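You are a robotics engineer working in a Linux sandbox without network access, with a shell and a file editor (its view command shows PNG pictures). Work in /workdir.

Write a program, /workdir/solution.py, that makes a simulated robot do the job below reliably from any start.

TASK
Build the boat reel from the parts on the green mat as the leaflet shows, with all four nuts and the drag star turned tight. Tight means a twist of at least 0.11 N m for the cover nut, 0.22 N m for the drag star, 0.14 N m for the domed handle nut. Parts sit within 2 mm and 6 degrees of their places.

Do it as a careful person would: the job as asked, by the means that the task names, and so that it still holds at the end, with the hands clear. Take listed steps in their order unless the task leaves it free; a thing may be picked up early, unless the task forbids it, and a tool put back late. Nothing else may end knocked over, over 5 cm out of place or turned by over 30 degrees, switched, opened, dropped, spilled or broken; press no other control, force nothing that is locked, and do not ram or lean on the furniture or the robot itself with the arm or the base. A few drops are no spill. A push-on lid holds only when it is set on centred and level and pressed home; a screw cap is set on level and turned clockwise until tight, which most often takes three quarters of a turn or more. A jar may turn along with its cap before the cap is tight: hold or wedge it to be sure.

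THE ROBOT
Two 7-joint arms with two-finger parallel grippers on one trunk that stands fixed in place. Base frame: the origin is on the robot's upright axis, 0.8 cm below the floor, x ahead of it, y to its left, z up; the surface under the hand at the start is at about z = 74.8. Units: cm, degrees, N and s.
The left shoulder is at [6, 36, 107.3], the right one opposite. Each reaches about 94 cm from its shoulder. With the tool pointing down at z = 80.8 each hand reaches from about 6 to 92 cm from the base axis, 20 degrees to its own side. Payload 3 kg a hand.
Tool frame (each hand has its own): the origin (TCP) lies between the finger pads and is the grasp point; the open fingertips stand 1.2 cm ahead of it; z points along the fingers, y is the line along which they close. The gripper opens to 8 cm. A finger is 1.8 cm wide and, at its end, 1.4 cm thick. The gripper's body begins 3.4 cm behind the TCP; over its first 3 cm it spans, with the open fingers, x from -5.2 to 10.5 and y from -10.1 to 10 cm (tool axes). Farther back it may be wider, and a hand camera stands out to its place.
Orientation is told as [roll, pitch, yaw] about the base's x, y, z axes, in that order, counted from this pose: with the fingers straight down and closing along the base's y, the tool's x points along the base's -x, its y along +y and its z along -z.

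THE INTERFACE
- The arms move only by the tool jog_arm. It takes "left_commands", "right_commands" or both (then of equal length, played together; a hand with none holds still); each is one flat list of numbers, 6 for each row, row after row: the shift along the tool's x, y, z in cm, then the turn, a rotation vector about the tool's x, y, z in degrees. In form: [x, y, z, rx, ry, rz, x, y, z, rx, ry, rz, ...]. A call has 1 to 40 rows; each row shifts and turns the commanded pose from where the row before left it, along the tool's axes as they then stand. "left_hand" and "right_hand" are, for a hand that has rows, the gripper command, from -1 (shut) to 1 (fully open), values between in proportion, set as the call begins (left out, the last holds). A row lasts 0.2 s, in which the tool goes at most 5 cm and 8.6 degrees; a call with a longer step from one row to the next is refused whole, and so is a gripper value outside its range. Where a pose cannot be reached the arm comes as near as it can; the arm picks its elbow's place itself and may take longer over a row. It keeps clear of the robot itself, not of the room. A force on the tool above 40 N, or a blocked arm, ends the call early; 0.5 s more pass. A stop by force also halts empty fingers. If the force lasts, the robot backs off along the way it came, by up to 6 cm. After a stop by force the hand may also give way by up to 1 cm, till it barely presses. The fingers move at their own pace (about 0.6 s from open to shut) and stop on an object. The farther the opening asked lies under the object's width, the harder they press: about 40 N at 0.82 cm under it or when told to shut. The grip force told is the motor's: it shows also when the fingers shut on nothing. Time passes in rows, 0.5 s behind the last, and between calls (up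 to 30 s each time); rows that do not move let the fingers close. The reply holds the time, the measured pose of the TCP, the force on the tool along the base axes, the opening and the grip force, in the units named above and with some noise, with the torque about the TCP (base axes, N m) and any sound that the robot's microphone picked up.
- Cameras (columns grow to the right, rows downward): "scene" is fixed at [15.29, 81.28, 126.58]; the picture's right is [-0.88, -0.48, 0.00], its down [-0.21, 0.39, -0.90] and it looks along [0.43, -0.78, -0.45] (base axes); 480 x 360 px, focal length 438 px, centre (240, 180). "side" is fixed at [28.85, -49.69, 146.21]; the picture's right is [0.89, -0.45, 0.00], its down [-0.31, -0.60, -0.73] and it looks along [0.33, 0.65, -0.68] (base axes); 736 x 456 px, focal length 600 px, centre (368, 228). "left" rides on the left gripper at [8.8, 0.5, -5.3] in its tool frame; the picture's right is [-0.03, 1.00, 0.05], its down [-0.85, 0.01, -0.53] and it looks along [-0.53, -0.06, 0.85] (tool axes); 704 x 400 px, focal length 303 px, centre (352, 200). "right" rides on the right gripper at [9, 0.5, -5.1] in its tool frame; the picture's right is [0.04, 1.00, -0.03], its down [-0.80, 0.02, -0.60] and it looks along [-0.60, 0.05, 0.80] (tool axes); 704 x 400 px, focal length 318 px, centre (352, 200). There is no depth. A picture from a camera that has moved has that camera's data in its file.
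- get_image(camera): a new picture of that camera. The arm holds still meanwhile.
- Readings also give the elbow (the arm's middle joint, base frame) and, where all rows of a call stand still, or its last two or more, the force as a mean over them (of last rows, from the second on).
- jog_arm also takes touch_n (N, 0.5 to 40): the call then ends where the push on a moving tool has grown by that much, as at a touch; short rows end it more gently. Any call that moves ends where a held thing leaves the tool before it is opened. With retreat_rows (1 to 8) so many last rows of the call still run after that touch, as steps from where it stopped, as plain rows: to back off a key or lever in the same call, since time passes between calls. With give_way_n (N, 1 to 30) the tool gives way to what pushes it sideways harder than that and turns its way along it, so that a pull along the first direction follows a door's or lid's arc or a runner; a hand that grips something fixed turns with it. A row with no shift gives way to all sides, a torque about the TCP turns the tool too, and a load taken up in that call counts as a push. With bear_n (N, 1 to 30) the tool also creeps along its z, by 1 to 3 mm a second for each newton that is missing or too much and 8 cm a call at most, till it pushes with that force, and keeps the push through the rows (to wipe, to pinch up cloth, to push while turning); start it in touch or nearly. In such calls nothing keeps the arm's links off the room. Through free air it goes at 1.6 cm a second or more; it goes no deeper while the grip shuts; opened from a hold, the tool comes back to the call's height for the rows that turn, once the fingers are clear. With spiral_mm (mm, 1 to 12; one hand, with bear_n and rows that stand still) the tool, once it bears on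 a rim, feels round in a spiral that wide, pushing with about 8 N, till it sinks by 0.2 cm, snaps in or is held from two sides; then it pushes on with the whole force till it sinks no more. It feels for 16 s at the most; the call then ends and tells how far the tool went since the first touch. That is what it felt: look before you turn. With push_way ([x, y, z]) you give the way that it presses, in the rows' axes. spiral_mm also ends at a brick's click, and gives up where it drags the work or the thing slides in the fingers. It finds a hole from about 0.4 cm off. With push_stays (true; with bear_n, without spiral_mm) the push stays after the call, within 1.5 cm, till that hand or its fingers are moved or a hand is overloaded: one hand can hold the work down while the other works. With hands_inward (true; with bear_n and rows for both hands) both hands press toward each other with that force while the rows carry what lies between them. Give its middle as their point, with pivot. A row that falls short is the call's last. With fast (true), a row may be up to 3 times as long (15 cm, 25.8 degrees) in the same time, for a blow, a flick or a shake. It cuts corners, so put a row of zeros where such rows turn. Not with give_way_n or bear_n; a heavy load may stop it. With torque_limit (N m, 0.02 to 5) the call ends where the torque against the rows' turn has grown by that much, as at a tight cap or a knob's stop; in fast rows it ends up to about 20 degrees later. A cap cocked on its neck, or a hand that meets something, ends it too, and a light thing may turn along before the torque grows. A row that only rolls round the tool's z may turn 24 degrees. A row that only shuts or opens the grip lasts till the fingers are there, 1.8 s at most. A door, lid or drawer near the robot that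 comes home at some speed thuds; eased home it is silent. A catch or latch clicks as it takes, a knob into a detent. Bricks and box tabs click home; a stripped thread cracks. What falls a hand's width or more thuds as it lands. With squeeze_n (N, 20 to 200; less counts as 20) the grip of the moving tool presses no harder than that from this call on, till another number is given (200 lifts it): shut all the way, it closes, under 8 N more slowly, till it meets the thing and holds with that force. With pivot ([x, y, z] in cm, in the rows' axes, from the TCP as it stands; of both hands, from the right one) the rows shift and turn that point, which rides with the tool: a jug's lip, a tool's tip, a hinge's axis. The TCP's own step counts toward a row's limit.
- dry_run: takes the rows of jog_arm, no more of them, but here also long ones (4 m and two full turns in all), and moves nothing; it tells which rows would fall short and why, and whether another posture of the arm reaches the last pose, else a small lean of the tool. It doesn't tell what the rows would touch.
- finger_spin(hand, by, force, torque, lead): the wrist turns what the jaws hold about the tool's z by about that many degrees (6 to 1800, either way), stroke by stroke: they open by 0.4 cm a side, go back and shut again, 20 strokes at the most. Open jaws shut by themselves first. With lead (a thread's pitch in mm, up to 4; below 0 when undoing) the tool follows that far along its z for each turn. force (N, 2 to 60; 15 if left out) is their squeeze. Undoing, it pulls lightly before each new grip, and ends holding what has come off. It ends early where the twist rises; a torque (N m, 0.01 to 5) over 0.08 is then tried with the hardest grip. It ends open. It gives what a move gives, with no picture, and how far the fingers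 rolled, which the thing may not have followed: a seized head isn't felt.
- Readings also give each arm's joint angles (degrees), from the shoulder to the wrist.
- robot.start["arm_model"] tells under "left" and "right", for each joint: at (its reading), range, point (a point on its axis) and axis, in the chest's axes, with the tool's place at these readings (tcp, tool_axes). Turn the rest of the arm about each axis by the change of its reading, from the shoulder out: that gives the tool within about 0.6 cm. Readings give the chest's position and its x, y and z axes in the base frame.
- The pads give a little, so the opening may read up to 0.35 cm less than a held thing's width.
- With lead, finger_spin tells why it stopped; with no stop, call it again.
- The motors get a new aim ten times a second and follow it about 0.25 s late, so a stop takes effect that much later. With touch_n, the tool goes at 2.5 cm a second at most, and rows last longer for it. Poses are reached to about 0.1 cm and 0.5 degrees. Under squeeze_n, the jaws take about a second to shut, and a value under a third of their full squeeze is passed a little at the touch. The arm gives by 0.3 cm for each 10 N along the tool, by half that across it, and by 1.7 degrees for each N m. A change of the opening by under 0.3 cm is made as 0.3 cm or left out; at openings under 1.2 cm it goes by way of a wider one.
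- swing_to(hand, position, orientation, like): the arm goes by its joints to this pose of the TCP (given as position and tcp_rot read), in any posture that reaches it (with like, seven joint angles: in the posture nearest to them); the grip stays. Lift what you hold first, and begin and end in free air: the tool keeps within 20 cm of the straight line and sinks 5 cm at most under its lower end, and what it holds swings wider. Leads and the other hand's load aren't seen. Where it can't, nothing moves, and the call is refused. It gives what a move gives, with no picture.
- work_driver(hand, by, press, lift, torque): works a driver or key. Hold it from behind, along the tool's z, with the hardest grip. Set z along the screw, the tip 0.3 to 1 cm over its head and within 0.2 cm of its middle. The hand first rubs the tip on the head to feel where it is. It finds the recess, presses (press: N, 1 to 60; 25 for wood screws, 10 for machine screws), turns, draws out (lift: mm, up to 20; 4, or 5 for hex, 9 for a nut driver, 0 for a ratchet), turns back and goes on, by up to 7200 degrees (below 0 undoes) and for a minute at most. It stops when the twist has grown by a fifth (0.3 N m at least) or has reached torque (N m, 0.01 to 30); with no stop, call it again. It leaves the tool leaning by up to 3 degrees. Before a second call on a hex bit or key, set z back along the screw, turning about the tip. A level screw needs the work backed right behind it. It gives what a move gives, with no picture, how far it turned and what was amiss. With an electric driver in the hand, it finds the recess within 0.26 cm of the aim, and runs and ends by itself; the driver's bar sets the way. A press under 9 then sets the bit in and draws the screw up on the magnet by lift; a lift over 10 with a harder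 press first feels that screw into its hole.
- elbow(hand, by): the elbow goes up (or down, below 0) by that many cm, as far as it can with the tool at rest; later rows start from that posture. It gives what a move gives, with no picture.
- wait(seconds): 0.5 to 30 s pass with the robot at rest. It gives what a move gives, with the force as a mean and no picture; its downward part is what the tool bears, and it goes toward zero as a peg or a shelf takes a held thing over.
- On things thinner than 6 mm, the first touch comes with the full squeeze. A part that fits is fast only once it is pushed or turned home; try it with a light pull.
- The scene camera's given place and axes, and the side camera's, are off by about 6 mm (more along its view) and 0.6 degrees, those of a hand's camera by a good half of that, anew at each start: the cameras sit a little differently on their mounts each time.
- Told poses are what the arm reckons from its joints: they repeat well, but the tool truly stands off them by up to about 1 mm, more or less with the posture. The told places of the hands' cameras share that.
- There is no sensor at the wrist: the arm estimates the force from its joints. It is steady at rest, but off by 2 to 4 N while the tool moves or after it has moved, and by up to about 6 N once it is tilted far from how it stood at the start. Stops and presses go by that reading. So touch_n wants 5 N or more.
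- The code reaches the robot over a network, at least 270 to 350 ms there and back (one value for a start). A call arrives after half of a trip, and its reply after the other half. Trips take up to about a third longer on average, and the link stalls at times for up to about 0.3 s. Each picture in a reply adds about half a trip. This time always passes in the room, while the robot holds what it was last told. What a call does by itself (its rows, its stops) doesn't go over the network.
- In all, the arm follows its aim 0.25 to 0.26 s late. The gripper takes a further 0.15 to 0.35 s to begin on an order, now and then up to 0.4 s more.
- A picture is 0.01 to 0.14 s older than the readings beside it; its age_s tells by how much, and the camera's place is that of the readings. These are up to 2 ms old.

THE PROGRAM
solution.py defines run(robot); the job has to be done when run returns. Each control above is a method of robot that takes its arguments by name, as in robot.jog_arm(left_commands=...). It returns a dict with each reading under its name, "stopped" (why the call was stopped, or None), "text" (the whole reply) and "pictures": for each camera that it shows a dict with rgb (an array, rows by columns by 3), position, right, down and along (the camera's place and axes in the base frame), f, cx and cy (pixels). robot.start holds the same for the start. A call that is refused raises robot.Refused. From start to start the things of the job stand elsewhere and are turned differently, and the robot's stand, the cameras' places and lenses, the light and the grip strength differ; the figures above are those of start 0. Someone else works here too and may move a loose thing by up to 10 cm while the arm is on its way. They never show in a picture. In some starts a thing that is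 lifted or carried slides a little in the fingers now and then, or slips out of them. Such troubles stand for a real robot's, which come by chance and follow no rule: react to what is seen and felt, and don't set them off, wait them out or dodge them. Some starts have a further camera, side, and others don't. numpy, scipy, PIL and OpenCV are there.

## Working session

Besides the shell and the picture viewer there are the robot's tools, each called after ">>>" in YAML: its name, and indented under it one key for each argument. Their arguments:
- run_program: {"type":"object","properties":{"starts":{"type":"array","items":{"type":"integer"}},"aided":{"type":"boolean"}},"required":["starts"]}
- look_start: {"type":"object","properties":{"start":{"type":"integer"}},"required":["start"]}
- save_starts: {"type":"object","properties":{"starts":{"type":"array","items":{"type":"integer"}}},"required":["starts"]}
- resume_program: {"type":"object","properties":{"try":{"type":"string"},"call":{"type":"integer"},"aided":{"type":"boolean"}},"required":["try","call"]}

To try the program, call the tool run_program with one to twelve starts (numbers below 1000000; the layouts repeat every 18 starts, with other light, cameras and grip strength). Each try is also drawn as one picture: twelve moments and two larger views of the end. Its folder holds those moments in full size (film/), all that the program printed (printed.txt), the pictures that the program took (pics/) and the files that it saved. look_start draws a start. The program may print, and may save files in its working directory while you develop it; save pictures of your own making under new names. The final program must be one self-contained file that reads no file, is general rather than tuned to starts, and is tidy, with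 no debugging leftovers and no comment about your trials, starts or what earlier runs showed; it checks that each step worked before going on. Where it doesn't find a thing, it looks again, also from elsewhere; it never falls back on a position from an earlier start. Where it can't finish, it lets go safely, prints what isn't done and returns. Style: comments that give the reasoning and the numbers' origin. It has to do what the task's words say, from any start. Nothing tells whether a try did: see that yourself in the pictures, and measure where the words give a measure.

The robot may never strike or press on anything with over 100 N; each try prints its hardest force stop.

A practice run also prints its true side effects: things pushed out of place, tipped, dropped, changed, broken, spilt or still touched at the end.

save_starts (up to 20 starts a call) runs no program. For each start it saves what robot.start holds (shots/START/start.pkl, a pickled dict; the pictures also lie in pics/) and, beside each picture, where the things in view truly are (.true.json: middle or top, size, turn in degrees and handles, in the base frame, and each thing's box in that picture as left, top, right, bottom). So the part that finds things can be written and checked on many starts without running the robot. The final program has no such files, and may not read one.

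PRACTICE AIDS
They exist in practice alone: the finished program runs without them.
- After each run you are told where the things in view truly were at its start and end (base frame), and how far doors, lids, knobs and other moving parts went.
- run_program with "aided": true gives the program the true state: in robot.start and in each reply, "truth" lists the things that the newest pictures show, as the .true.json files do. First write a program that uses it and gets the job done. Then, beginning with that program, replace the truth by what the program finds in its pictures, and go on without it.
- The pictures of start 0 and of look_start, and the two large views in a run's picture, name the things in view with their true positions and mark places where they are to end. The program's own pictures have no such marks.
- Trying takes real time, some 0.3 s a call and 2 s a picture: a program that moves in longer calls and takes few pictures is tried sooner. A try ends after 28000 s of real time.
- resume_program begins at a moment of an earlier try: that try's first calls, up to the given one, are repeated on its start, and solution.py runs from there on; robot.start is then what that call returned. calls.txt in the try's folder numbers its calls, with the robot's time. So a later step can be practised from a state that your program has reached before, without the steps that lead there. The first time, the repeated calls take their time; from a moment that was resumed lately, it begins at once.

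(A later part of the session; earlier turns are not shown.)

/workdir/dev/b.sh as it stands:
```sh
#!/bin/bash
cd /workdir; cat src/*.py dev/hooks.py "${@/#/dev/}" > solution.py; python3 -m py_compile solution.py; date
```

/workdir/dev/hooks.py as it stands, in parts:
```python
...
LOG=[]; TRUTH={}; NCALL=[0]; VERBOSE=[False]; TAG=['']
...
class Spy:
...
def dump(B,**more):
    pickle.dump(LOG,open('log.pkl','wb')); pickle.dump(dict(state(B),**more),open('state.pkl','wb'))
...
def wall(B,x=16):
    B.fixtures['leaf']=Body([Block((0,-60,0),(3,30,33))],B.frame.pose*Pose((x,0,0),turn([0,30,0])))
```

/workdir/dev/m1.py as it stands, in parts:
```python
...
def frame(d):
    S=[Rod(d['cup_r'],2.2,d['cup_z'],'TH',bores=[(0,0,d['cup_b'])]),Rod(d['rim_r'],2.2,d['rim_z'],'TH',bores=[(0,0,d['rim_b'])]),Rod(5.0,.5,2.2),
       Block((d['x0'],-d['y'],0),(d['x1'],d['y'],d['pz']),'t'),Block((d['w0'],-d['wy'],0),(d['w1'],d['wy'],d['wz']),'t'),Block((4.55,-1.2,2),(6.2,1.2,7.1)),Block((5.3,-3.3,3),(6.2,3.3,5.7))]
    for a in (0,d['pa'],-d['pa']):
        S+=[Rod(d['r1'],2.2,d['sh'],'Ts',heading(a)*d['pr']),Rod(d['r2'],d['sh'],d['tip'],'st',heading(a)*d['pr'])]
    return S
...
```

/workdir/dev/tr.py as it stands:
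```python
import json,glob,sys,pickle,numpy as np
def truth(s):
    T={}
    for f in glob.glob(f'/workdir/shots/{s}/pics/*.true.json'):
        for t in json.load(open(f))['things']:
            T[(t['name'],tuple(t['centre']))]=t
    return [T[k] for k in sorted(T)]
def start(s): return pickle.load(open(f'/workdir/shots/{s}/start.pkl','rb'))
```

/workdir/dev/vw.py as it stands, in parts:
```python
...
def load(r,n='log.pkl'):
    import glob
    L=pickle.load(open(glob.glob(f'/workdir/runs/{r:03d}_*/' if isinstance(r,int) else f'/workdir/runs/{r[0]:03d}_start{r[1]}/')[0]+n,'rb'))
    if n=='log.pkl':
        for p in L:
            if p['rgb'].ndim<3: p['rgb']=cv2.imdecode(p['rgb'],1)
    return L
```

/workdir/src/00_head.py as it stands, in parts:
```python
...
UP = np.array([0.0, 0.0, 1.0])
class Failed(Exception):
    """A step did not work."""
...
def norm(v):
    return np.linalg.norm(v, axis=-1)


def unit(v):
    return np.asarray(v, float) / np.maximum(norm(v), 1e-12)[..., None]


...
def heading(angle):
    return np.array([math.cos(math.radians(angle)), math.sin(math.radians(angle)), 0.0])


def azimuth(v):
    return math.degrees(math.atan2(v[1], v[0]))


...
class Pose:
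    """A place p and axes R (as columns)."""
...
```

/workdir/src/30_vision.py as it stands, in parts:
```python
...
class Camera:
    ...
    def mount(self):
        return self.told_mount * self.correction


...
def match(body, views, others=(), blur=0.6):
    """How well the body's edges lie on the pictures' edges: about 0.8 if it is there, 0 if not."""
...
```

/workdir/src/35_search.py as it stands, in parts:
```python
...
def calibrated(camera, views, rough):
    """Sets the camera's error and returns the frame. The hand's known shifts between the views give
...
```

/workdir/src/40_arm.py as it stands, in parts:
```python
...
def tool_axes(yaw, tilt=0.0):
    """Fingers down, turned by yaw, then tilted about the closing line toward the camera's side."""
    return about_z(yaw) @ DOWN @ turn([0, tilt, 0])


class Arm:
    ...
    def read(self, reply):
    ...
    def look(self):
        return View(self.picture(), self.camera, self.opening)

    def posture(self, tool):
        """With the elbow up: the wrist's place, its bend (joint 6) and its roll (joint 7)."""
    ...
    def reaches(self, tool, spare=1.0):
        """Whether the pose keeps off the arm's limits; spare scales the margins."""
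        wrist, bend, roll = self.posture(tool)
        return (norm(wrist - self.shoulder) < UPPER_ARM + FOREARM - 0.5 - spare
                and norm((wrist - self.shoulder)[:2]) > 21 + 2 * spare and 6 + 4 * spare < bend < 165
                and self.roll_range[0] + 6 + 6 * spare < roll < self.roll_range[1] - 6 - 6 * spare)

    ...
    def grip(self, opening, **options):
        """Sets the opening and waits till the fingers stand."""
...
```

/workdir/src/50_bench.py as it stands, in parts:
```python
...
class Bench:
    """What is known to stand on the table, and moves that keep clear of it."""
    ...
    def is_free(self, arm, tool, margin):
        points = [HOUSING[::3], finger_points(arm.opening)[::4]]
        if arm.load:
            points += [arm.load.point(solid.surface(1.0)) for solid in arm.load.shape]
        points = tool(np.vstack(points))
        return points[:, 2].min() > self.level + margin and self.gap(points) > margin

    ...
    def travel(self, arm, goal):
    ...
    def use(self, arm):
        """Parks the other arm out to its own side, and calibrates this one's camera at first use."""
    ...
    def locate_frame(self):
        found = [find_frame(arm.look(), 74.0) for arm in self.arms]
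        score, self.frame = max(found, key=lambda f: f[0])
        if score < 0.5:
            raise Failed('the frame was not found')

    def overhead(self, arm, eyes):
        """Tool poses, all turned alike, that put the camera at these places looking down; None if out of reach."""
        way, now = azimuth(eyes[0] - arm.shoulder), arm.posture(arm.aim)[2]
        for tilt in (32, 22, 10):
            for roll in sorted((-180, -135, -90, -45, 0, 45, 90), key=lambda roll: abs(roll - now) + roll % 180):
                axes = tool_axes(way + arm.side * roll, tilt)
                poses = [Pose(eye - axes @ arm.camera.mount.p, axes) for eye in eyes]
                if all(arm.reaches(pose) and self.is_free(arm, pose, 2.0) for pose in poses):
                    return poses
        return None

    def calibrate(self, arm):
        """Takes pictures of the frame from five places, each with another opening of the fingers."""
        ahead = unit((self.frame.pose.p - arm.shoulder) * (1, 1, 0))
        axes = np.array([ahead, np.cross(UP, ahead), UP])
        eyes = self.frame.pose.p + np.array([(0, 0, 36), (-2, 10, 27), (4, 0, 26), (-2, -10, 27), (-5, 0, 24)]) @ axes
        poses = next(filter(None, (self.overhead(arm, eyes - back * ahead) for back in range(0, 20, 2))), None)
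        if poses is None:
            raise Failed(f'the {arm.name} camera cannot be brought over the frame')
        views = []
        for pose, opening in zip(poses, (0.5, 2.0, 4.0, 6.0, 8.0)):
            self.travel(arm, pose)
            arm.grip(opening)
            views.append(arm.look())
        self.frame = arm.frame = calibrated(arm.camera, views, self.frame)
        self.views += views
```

```bash
cd /workdir && head -60 runs/015_start16/printed.txt | sed 's/the torque grew by.*/TQ/' | cut -c1-200
```

```text
plan cover nut left cost 4.62 yaw 0 tilt 0 place yaw -38 clear 1.11 0.21
  truth [([58.0, -5.7, 75.4], 17.0, 0, 74.8), ([68.4, 20.5, 75.4], -165.0, 0, 74.8)]
  A [58.05 -5.58 74.8 ] 0.88
  B [57.91 -5.64 75.05] 0.91
  C [57.93 -5.63 75.02] 0.91 tool err [-0.01 -0.    0.07]
  D [57.93 -5.59 75.02] 0.81 w 1.51 36.0 [ 1.3 -0.1  2.4]
  load [-0.03  0.01  1.55] want [0.   0.   1.44]
  held [-0.03  0.01  1.55] 0.78
  held6 [-0.11  0.01  1.6 ] [-0.39  0.02 -0.  ] 0.79 [([69.4, 2.1, 87.8], 53.0, 0, 87.3), ([68.4, 20.5, 75.4], -165.0, 0, 74.8)] [69.29  2.16 87.42]
  frame [-0.02  0.03  0.04] 0.10
  frame [-0.02  0.02  0.04] -0.01
  [269]  l {'touch_n': 6} [69.33, 2.1, 87.88] [0.3, 0.2, 53.0] F [1.7, -0.3, 1.1] T [0.05, 0.16, 0.07] w 1.43 36.2 
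  err [-0.   -0.04  1.27]
  [270]  l {'touch_n': 6} [69.36, 2.13, 87.18] [0.0, 0.2, 53.4] F [0.0, 0.1, 1.6] T [0.17, -0.22, 0.06] w 1.43 36.0 stopped in row 7 (left hand): TOUCH
  lowered False foot [ 4.29  0.01 11.24] seat [ 4.28  0.   10.6 ] [0.  0.1 1.6]
  [273]  l {'torque_limit': 0.3} [69.35, 2.15, 87.17] [0.0, -0.3, -8.1] F [-0.3, 0.4, 1.3] T [0.06, -0.11, 0.07] w 1.43 36.3 stopped in row 5 (left hand): TQ
  [277]  l {'torque_limit': 0.2} [69.33, 2.11, 87.11] [-0.1, 0.2, 39.0] F [-1.0, 0.1, 0.7] T [0.16, -0.16, 0.01] w 1.45 36.0 stopped in row 3 (left hand): TQ
  [281]  l {'torque_limit': 0.15} [69.32, 2.11, 87.07] [0.1, 0.2, 34.6] F [-0.6, -2.4, 1.2] T [0.08, -0.3, 0.08] w 1.45 36.0 stopped in row 4 (left hand): TQ
  [285]  l {'torque_limit': 0.12} [69.39, 2.14, 87.05] [0.1, 0.0, -43.8] F [-0.2, -1.8, 2.3] T [0.03, -0.2, 0.03] w 1.43 36.0 stopped in row 7 (left hand): TQ
  [289]  l {'torque_limit': 0.3} [69.4, 2.16, 87.01] [-0.1, 0.2, -163.4] F [4.2, -1.2, 0.3] T [0.09, -0.1, 0.06] w 1.45 36.8 
  [293]  l {'torque_limit': 0.2} [69.42, 2.15, 87.0] [0.0, 0.2, -163.3] F [4.1, -1.6, -0.4] T [0.19, -0.15, 0.06] w 1.43 35.4 
  [297]  l {'torque_limit': 0.15} [69.45, 2.17, 86.92] [0.0, 0.2, -163.2] F [3.1, 0.0, 0.7] T [0.02, -0.28, -0.02] w 1.45 35.7 
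  [301]  l {'torque_limit': 0.12} [69.35, 2.16, 86.94] [0.1, 0.2, 18.8] F [0.4, -0.3, 0.5] T [-0.09, -0.18, 0.14] w 1.45 36.0 stopped in row 4 (left hand): TQ
  [305]  l {'torque_limit': 0.3} [69.4, 2.16, 86.87] [0.0, 0.2, -163.0] F [3.3, -0.6, -0.2] T [0.07, -0.29, 0.11] w 1.45 36.1 
  [309]  l {'torque_limit': 0.2} [69.38, 2.15, 86.73] [0.0, 0.0, -162.6] F [0.2, -1.0, 1.0] T [-0.06, -0.15, 0.06] w 1.45 36.0 
  [313]  l {'torque_limit': 0.15} [69.36, 2.15, 86.74] [-0.1, 0.3, -162.5] F [0.1, -1.2, 0.9] T [0.2, -0.24, 0.17] w 1.43 35.8 
  [317]  l {'torque_limit': 0.12} [69.37, 2.16, 86.73] [0.0, 0.0, 15.6] F [-1.5, -1.1, 2.0] T [-0.07, -0.18, 0.14] w 1.45 36.5 stopped in row 4 (left hand): TQ
  [321]  l {'torque_limit': 0.3} [69.39, 2.16, 86.66] [-0.1, -0.1, -163.2] F [3.4, -0.5, 0.8] T [-0.01, -0.14, -0.06] w 1.45 36.6 
  [325]  l {'torque_limit': 0.2} [69.44, 2.17, 86.62] [-0.1, 0.2, -163.1] F [3.2, -0.4, 0.8] T [0.14, -0.22, 0.09] w 1.45 37.0 
  [329]  l {'torque_limit': 0.15} [69.36, 2.14, 86.62] [-0.2, 0.1, -163.0] F [-0.4, 0.4, 0.7] T [0.0, -0.11, 0.0] w 1.45 36.1 
    nut ([69.4, 2.1, 85.6], 5.0, 0, 85.1) 136
2212.1999999999994
  [334]  l {'torque_limit': 0.3} [69.38, 2.2, 86.56] [0.0, 0.1, -107.1] F [-1.0, 4.2, 0.5] T [-0.02, -0.13, 0.07] w 1.43 36.0 
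    nut ([69.4, 2.1, 85.6], -155.0, 0, 85.0) 160
  [339]  l {'torque_limit': 0.3} [69.38, 2.17, 86.56] [0.0, 0.2, -106.6] F [0.7, 0.4, -0.1] T [-0.02, -0.22, 0.1] w 1.45 35.8 
    nut ([69.4, 2.1, 85.6], 45.0, 0, 85.0) 184
  [344]  l {'torque_limit': 0.25} [69.3, 2.14, 86.63] [0.2, 0.2, -0.1] F [-0.4, 1.4, 1.5] T [-0.03, -0.11, 0.1] w 1.45 36.5 stopped in row 5 (left hand): TQ
    nut ([69.4, 2.1, 85.6], 13.0, 0, 85.0) 207
  [349]  l {'torque_limit': 0.2} [69.36, 2.15, 86.64] [0.1, 0.3, 48.8] F [-0.1, 0.5, 1.6] T [-0.07, -0.2, 0.16] w 1.45 35.8 stopped in row 3 (left hand): TQ
    nut ([69.4, 2.1, 85.5], 11.0, 0, 85.0) 225
  [354]  l {'torque_limit': 0.15} [69.34, 2.13, 86.62] [0.1, -0.1, 50.0] F [-1.8, 1.7, 3.8] T [0.0, -0.22, 0.29] w 1.43 35.9 stopped in row 3 (left hand): TQ
    nut ([69.4, 2.1, 85.6], 11.0, 0, 85.0) 241
  [359]  l {'torque_limit': 0.25} [69.36, 2.11, 86.62] [-0.1, -0.3, -106.9] F [2.4, -3.3, 0.3] T [0.11, -0.08, 0.25] w 1.47 35.5 
    nut ([69.4, 2.1, 85.5], -1.0, 0, 85.0) 263
  [364]  l {'torque_limit': 0.3} [69.31, 2.11, 86.54] [0.0, 0.0, 32.3] F [0.0, -0.1, 0.6] T [0.07, -0.34, 0.1] w 1.45 35.7 stopped in row 4 (left hand): TQ
    nut ([69.4, 2.1, 85.5], -2.0, 0, 85.0) 279
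  [369]  l {'torque_limit': 0.4} [69.39, 2.21, 86.62] [0.0, 0.1, -106.7] F [2.9, -1.7, 0.9] T [0.17, -0.06, 0.28] w 1.45 36.0 
    nut ([69.4, 2.1, 85.5], -5.0, 0, 85.0) 299
  [374]  l {'torque_limit': 0.5} [69.35, 2.12, 86.6] [-0.1, 0.1, -106.7] F [-0.3, -1.0, 0.0] T [0.13, -0.22, 0.24] w 1.45 36.2 
    nut ([69.4, 2.1, 85.5], -7.0, 0, 85.0) 319
  [379]  l {'torque_limit': 0.15} [69.36, 2.17, 86.58] [0.1, 0.0, 49.5] F [2.1, -0.6, 1.3] T [-0.03, -0.07, 0.01] w 1.45 36.0 stopped in row 4 (left hand): TQ
    nut ([69.4, 2.1, 85.5], -7.0, 0, 85.0) 335
  [384]  l {'torque_limit': 0.2} [69.37, 2.19, 86.57] [0.1, 0.0, 48.1] F [1.2, -1.3, 1.2] T [-0.02, -0.2, 0.01] w 1.45 35.9 stopped in row 4 (left hand): TQ
    nut ([69.4, 2.1, 85.5], -6.0, 0, 85.0) 353
  [389]  l {'torque_limit': 0.3} [69.33, 2.15, 86.55] [0.0, -0.1, 13.7] F [1.1, -1.2, 0.8] T [0.17, -0.16, -0.02] w 1.45 36.2 
    nut ([69.4, 2.1, 85.5], -8.0, 0, 85.0) 378
  [392]  l {'left_hand': -1.0} [69.32, 2.09, 86.62] [0.1, 0.0, 53.7] F [-2.1, 2.2, 2.2] T [-0.13, -0.1, -0.02] w 1.45 35.7 
  [393]  l  [69.32, 2.09, 86.62] [0.1, 0.0, 53.7] F [-2.3, 2.5, 2.2] T [-0.08, -0.01, 0.02] w 1.45 36.3 
  [394]  l {'touch_n': 12} [69.32, 2.09, 86.63] [0.1, 0.0, 53.7] F [-0.8, 1.0, 1.0] T [-0.01, 0.02, -0.01] w 1.45 36.4 stopped in row 5 (left hand): TOUCH
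  [395]  l {'left_hand': -0.4} [69.32, 2.09, 86.62] [0.1, 0.0, 53.7] F [1.3, 0.0, 0.4] T [-0.07, -0.05, 0.0] w 2.44 0.1 
```

```bash
cd /workdir && for s in 10 16 14; do grep -E "^plan|lowered|placed|  D " runs/010_start$s/printed.txt | cut -c1-130 | sed 's/  */ /g; s/ want.*//; s/seat//'; echo; done | head -110
```

```text
plan bearing left cost 26.18 yaw 10 tilt 0 place yaw -58 clear 1.50 0.05
 D [62.58 22.91 73.3 ] 0.87 w 2.02 44.0 [-0.1 -0.7 2.6]
 lowered False foot [-0.07 0.05 2.66]  [0. 0. 2.3] [-0.1 -0.8 3.5]
 placed [-0.05 0.01 2.55] 0.80 [([60.5, 8.1, 76.4], -71.0, 0, 75.9)]
plan spool left cost 0.31 yaw 40 tilt 0 place yaw -58 clear 1.50 1.00
 D [67.98 -8.75 73.67] 0.67 w 0.92 44.2 [-0.2 -0.4 4.2]
 lowered False foot [ 0.06 -0.05 3.6 ]  [0. 0. 2.5] [-1.3 -0.9 3.5]
 placed [-0. 0. 2.61] 0.66 [([60.6, 8.0, 79.5], -101.0, 2, 75.7)]
plan bridge left cost 0.55 yaw 240 tilt 0 place yaw -120 clear 1.50 1.50
 D [47.49 37.15 73.55] 0.80 w 0.92 43.9 [ 0. -0.4 2.8]
 lowered False foot [-0.03 0.05 9.98]  [0. 0. 7.6] [ 1.3 -1.5 0.7]
 placed [-0.06 0.02 7.69] 0.79 [([60.5, 8.1, 84.5], -93.0, 0, 80.9)]
plan ratchet wheel right cost 31.02 yaw 120 tilt 0 place yaw 62 clear 1.50 -0.24
 D [ 69.35 -17.99 75.25] 0.60 w 2.60 43.9 [-2. -0.1 0.5]
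 lowered False foot [-2.6 0.1 10.72]  [-2.62 0. 8. ] [-1.3 -0.3 -0.1]
 placed [-2.64 0.05 8.19] 0.40 [([57.9, 8.3, 81.6], -57.0, 0, 81.4)]
plan pinion right cost 3.98 yaw 200 tilt 0 place yaw -18 clear 1.50 0.27
 D [42.28 23.94 73.28] 0.60 w 1.45 44.2 [-1.8 -3. -0.3]
 lowered False foot [0.01 0.1 8.18]  [0. 0. 8.] [-1.9 -0.9 -0.2]
 placed [ 0.13 -0.01 8.03] 0.09 [([60.5, 8.1, 82.1], 140.0, 0, 81.4)]
plan drive gear right cost 7.92 yaw 190 tilt -30 place yaw 132 clear 0.88 0.26
 D [61.92 3.86 73.28] 0.75 w 3.40 43.8 [-1.9 -1.1 1.2]
 lowered False foot [-2.67 0.25 9.87]  [-2.62 0. 8.4 ] [-1.1 1.4 0.9]
 placed [-2.65 -0.02 8.4 ] 0.09 [([59.5, 6.0, 82.6], -59.0, 27, 81.0)]
plan drag disc right cost 30.79 yaw 130 tilt 0 place yaw 58 clear 1.50 -0.25
 D [ 61.46 -17.96 75.26] 0.55 w 2.98 43.9 [-0.3 -0.5 2.2]
 lowered False foot [-2.63 0.11 13.61]  [-2.62 0. 9.4 ] [-0.7 -0.2 2.1]
 placed [-2.55 -0.1 9.47] 0.28 [([57.9, 8.3, 83.1], -72.0, 22, 82.3)]
plan pressure plate right cost 7.86 yaw 20 tilt -30 place yaw 138 clear 1.50 0.23
 D [ 41.39 -16.14 73.28] 0.71 w 0.00 34.1 [1. 0.3 1.8]
 lowered False foot [-2.53 0.04 13.53]  [-2.62 0. 9.6 ] [ 0.4 -1.5 -0.1]
 placed [-2.56 0.02 9.61] 0.18 [([41.3, -15.9, 73.7], 82.0, 0, 73.3)]
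plan gear cover left cost 1.18 yaw 180 tilt 0 place yaw -180 clear 1.50 1.06
 D [65.42 37.22 73.43] 0.70 w 2.10 44.3 [ 0.4 -0.1 2.4]
 lowered False foot [0.03 0.05 8.89]  [0. 0. 8.] [-0.4 -0.5 2.3]
 placed [-0.12 0.09 8.25] 0.76 [([60.4, 8.1, 83.4], -93.0, 2, 81.3)]

plan bearing left cost 26.32 yaw 190 tilt 0 place yaw -58 clear 1.33 0.05
 D [52.36 -4.95 75.04] 0.89 w 2.03 36.0 [-0.7 -1. 1.7]
 lowered False foot [0. 0.13 2.65]  [0. 0. 2.3] [-0.1 -0.4 0.8]
 placed [ 0.18 -0.27 2. ] 0.65 [([65.4, 2.8, 77.8], 103.0, 0, 77.3)]
plan spool left cost 0.49 yaw 30 tilt 0 place yaw -58 clear 1.50 0.91
 D [ 61.08 -15.59 75.15] 0.78 w 0.90 36.3 [-0.2 0.5 1.2]
 lowered False foot [-0.02 0.08 2.71]  [0. 0. 2.5] [ 0.1 -1. 0.9]
 placed [0.01 0.1 2.84] 0.77 [([65.4, 2.8, 80.9], -97.0, 0, 77.5)]
plan bridge left cost 0.57 yaw 240 tilt 0 place yaw -120 clear 1.50 1.50
 D [52.41 25.83 74.97] 0.92 w 0.94 36.6 [1.6 0.6 1.5]
 lowered False foot [0.01 0.01 7.77]  [0. 0. 7.6] [-0.4 0.6 0.8]
 placed [0.05 0.07 7.87] 0.84 [([65.4, 2.9, 85.7], -99.0, 0, 82.2)]
plan ratchet wheel right cost 31.03 yaw 110 tilt 0 place yaw 152 clear 1.50 -0.22
 D [ 61.08 -24.41 76.71] 0.70 w 2.63 36.3 [-0.2 0.3 1.4]
 lowered False foot [-2.55 0.11 13.68]  [-2.62 0. 8. ] [ 1.6 -1. 0.3]
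 placed [-2.47 0.1 8.29] 0.31 [([63.0, 3.3, 82.8], 32.0, 4, 82.5)]
plan pinion right cost 4.44 yaw 50 tilt 6 place yaw -8 clear 1.50 0.29
 D [45.78 6.35 74.8 ] 0.52 w 1.37 35.1 [0.1 0.4 1.3]
 lowered False foot [0.01 0.04 8.24]  [0. 0. 8.] [ 1.3 -1. 0.9]
 placed [-0.05 -0.04 7.94] 0.04 [([65.4, 2.8, 83.4], -67.0, 0, 82.7)]
plan drive gear right cost 27.76 yaw 100 tilt 0 place yaw 48 clear 1.47 -0.06
 D [54.45 12.77 74.81] 0.54 w 3.41 35.3 [0.1 0.6 0.6]
 lowered False foot [-2.55 0.07 9.94]  [-2.62 0. 8.4 ] [ 0.9 -2.3 1.2]
 placed [-2.68 -0.02 8.51] 0.41 [([62.9, 3.3, 83.4], -62.0, 4, 82.7)]
plan drag disc right cost 30.57 yaw 120 tilt 0 place yaw -12 clear 1.50 -0.23
 D [ 53.69 -23.32 76.71] 0.63 w 3.02 36.3 [-0.5 -1.2 1.5]
 lowered False foot [-2.55 -0.06 14.9 ]  [-2.62 0. 9.4 ] [ 2.3 0.6 -0.3]
 placed [-3.08 0.07 10.2 ] 0.38 [([65.1, 0.6, 82.8], -61.0, 176, 82.6)]
plan pressure plate right cost 42.36 yaw 330 tilt -24 place yaw 2 clear -0.46 0.22
 D [77.2 0.63 74.73] 0.00 w 0.00 28.2 [ 0.8 0.8 -0.4]
 lowered False foot [-2.59 -0.07 12.97]  [-2.62 0. 9.6 ] [-0.2 -2.2 -0.3]
 placed [-2.34 -0.05 9.38] 0.21 [([77.3, 0.6, 75.3], -13.0, 0, 74.8)]
plan gear cover left cost 1.50 yaw 0 tilt 0 place yaw 0 clear 1.50 0.85
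 D [75.91 25.93 74.94] 0.84 w 2.09 35.5 [-0.8 -1.3 2.5]
 lowered False foot [-0.01 0.04 8.14]  [0. 0. 8.] [ 0.6 -0.5 2.3]
 placed [-0.09 0.09 8.22] 0.79 [([65.4, 2.9, 84.4], -99.0, 0, 82.6)]

plan bearing left cost 33.37 yaw 280 tilt 12 place yaw -132 clear 0.18 -0.03
 D [67.54 11.4 74.5 ] 0.78 w 2.02 37.7 [ 0.7 -0.8 -0.7]
 lowered False foot [-0.02 -0.05 5.72]  [0. 0. 2.3] [-0.1 1.8 -0.5]
 placed [-0.04 0.01 2.31] 0.23 [([60.2, 6.1, 77.7], -35.0, 180, 77.2)]
plan spool left cost 0.35 yaw 10 tilt 0 place yaw -58 clear 1.33 0.95
 D [67.71 -4.69 74.56] 0.76 w 0.97 37.9 [-0.3 0.5 0. ]
 lowered False foot [-0.09 -0.04 3.54]  [0. 0. 2.5] [-1.3 -1.3 0.5]
 placed [-0.14 -0.03 2.55] 0.27 [([58.7, 5.6, 81.3], -59.0, 4, 77.5)]
plan bridge right cost 1.02 yaw 90 tilt 0 place yaw 90 clear 1.50 1.50
 D [40.13 31.58 74.37] 0.87 w 0.95 37.8 [-0.8 -0.4 1.7]
 lowered False foot [ 0.03 -0.08 11.38]  [0. 0. 7.6] [-0.1 -1. 2.2]
 placed [-0.12 -0.09 7.65] 0.19 [([59.4, 5.3, 89.3], -82.0, 0, 85.7)]
plan ratchet wheel right cost 30.65 yaw 100 tilt 0 place yaw -12 clear 1.50 -0.23
 D [ 73.08 -11.8 76.48] 0.65 w 2.62 38.3 [-2. -1.2 0. ]
 lowered False foot [-2.67 0.07 12.16]  [-2.62 0. 8. ] [-0.3 0.7 2.6]
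 placed [-2.68 0.02 7.86] -0.01 [([57.4, 5.5, 85.4], -110.0, 17, 84.6)]
plan pinion left cost 5.63 yaw 330 tilt 0 place yaw -12 clear 0.82 0.21
 D [72.34 12.11 74.54] 0.61 w 1.44 38.2 [-0.4 0.7 -0.1]
 lowered False foot [-0.28 0.02 11.46]  [0. 0. 8.] [ 0.1 -0.2 1.8]
 placed [-0.45 -0.1 8.49] 0.16 [([58.2, 8.8, 85.3], 8.0, 16, 84.3)]
plan drive gear left cost 7.72 yaw 130 tilt -30 place yaw -132 clear 1.50 0.24
 D [52.91 15.39 74.53] 0.65 w 3.40 38.0 [-0.6 0.8 -0.1]
 lowered False foot [-2.57 -0.12 11.51]  [-2.62 0. 8.4 ] [-0.1 -0.5 -0.6]
 placed [-2.5 0.08 8.61] 0.06 [([56.9, 5.7, 85.8], 93.0, 9, 85.0)]
plan drag disc right cost 31.28 yaw 100 tilt 0 place yaw 52 clear 1.50 -0.25
 D [ 66.31 -15.58 76.43] 0.51 w 3.01 38.0 [-1.4 0.1 1.6]
 lowered False foot [-2.61 0.02 12.35]  [-2.62 0. 9.4 ] [ 0.2 -1. 2.1]
 placed [-2.58 0.45 9.21] -0.02 [([56.9, 5.9, 86.3], -40.0, 10, 85.9)]
plan pressure plate right cost 46.84 yaw 90 tilt -30 place yaw 78 clear -0.63 0.23
 D [74.92 6.74 74.44] 0.60 w 0.00 28.5 [-2.9 -0.9 2.5]
 lowered True foot [-2.58 0.11 9.4 ]  [-2.62 0. 9.6 ] [-0.9 -1.8 2.4]
 placed [-2.69 0.08 9.54] 0.07 [([74.9, 6.8, 75.0], -61.0, 0, 74.5)]
plan gear cover left cost 1.22 yaw 180 tilt 0 place yaw -180 clear 1.50 1.02
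 D [62.42 25.25 74.35] 0.79 w 2.09 38.6 [0.4 0.4 0.5]
 lowered False foot [-0.03 -0.08 11.64]  [0. 0. 8.] [-0.4 0.3 0.9]
 placed [-0.01 0.01 8.09] 0.02 [([60.8, 9.5, 84.4], -72.0, 52, 77.9)]
```

```bash
cd /workdir/dev && cat t_frame.py; python3 -c "
import pickle
F=pickle.load(open('frames.pkl','rb')); print(type(F),list(F.items())[:2])
from tr import *
for s in range(18):
    T=truth(s)+truth(s+18)
    L=[t for t in T if 'leaflet' in t['name'] or 'board' in t['name']]
    seen=set()
    print(s,len([t for t in truth(s)]),[(t['name'][:14],t['centre'][:2],t['size'],t['yaw']) for t in L if not (t['name'] in seen or seen.add(t['name']))])
print(sorted({t['name'] for s in range(36) for t in truth(s)}))
print([t for t in truth(6) if 'pressure' in t['name']])
" | cut -c1-330
```

```text
from lib import *
from tr import *
import time,pickle
DOWN=np.diag([-1.,1,-1]); out={}; ims=[]
for s in range(18):
    d=start(s); res=[]; t=time.time(); T=truth(s); z=np.mean([t_['foot_top_z'][0] for t_ in T if t_['name'] in('cover nut','gear bridge','drag star','pinion gear')])
    for a in('left','right'):
        tool=Pose(d[a+'_position'],Rotation.from_euler('xyz',d[a+'_tcp_rot'],degrees=True).as_matrix()@DOWN)
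        p=d['pictures'][a]; v=View(p,Camera(tool.inverse()*told_pose(p)),8)
        res.append(find_frame(v,z))
    print(s,[(round(m,2),b and np.round(b.pose.p[:2],1).tolist(),b and round(b.pose.yaw,1)) for m,b in res],round(time.time()-t,1))
    b=max(res,key=lambda r:r[0])[1]; out[s]=(b.pose.p,b.pose.yaw)
    X,Y=np.meshgrid(np.arange(35,-32,-.2),np.arange(45,-55,-.2),indexing='ij'); P=b.pose(np.dstack([X,Y,0*X]))
    p=d['pictures']['side']; q=(P-p['position']); uv=np.dstack([q@p['right'],q@p['down']])/(q@p['along'])[...,None]*p['f']+[p['cx'],p['cy']]
    im=sample(p['rgb'],uv).copy()
    for k in (-20,0,20): cv2.line(im,(0,int((35-k)*5)),(500,int((35-k)*5)),(255,0,0),1)
    for k in (-30,0,30): cv2.line(im,(int((45-k)*5),0),(int((45-k)*5),500),(255,0,0),1)
    ims.append(im)
pickle.dump(out,open('frames.pkl','wb')); sv('a',ims[:16],4)
A=[]
for s,(p,yaw) in out.items():
    for t in truth(s): A.append([*(about_z(-yaw)@(t['centre']-p))[:2],min(norm(np.array(t['centre'][:2])-[6,y]) for y in(36,-36))])
A=np.array(A); print(A.min(0),A.max(0),np.sort(A[:,2])[-14:])
<class 'dict'> [(0, (array([63.0101134 , 14.73300852, 74.896     ]), 10.924565093957721)), (1, (array([70.09019071,  8.93662556, 74.896     ]), 10.56920052953115))]
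0 16 []
1 16 []
2 16 []
3 16 []
4 16 []
5 16 []
6 16 []
7 16 []
8 16 []
9 16 []
10 16 []
11 16 []
12 16 []
13 16 []
14 16 []
15 16 []
16 16 []
17 16 []
['boat reel spool', 'brass drive gear', 'carbon drag disc', 'cover nut', 'dark ratchet wheel', 'domed handle nut', 'drag star', 'gear bridge', 'gear cover', 'pinion gear', 'pressure plate', 'red sealed bearing', 'twin grip handle', 'white spacer sleeve']
[{'name': 'pressure plate', 'centre': [55.6, -27.9, 75.6], 'size': [2.9, 2.9, 0.9], 'yaw': -66.0, 'tilt': 39, 'foot_top_z': [74.0, 77.2], 'box': [113, 69, 128, 94]}]
```

```bash
cd /workdir && python3 - <<'EOF'
s=open('src/50_bench.py').read()
old=s[s.index("    def overhead(self"):]
new='''    def overhead(self, arm, eyes):
        """Tool poses, all turned alike, that put the camera at these places looking down, or as
        much nearer to the shoulder as the reach demands."""
        way, now = azimuth(eyes[0] - arm.shoulder), arm.posture(arm.aim)[2]
        rolls = sorted((-180, -135, -90, -45, 0, 45, 90), key=lambda roll: abs(roll - now) + roll % 180)
        for back, tilt, roll in itertools.product(range(0, 24, 2), (32, 22, 10), rolls):
            axes = tool_axes(way + arm.side * roll, tilt)
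            poses = [Pose(eye - back * heading(way) - axes @ arm.camera.mount.p, axes) for eye in eyes]
            if all(arm.reaches(pose) and self.is_free(arm, pose, 2.0) for pose in poses):
                return poses
        return []

    def calibrate(self, arm):
        """Takes pictures of the frame from five places, each with another opening of the fingers."""
        ahead = unit((self.frame.pose.p - arm.shoulder) * (1, 1, 0))
        axes = np.array([ahead, np.cross(UP, ahead), UP])
        eyes = self.frame.pose.p + np.array([(0, 0, 36), (-2, 10, 27), (4, 0, 26), (-2, -10, 27), (-5, 0, 24)]) @ axes
        views = []
        for pose, opening in zip(self.overhead(arm, eyes), (0.5, 2.0, 4.0, 6.0, 8.0)):
            self.travel(arm, pose)
            arm.grip(opening)
            views.append(arm.look())
        if not views:
            raise Failed(f'the {arm.name} camera cannot be brought over the frame')
        self.frame = arm.frame = calibrated(arm.camera, views, self.frame)
        self.views += views

    def look_down(self, eyes):
        """Pictures from above these places, each taken by the arm whose shoulder is nearer."""
        views = []
        for arm in sorted(self.arms, key=lambda arm: arm is not self.active):
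            for eye in eyes:
                if arm is min(self.arms, key=lambda arm: norm(eye - arm.shoulder)):
                    self.use(arm)
                    for pose in self.overhead(arm, [eye]):
                        self.travel(arm, pose)
                        views.append(arm.look())
        return views

    def survey(self):
        """Pictures of the whole mat, from a ring of places round the frame."""
        ring = [(10, 0), (10, 22), (-3, 22), (-16, 22), (-16, 0), (-16, -22), (-3, -22), (10, -22)]
        return self.look_down([self.frame.pose([x, y, 26]) for x, y in ring])


'''
open('src/50_bench.py','w').write(s.replace(old,new))
EOF
cat > dev/e7.py <<'EOF'
def run(robot):
    robot=Spy(robot); B=Bench(robot); L,R=B.arms; t=time.time(); T=robot.start['truth']; more={'truth':T}
    try:
        B.locate_frame(); wall(B); TAG[0]='survey'
        B.survey()
        for a in B.arms: print(a.name,a.camera.error,a.frame.pose.p,'%.2f %.4f'%(a.frame.pose.yaw,a.frame.scale),'%.2f'%match(a.frame,[v for v in B.views if v.camera is a.camera]))
        print('true',np.mean([t['foot_top_z'][0] for t in T if any(n in t['name'] for n in('nut','cover','bridge','star'))]),round(time.time()-t),NCALL,len(LOG))
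    finally: dump(B,**more)
EOF
dev/b.sh e7.py
```

```text
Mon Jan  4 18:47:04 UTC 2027
```

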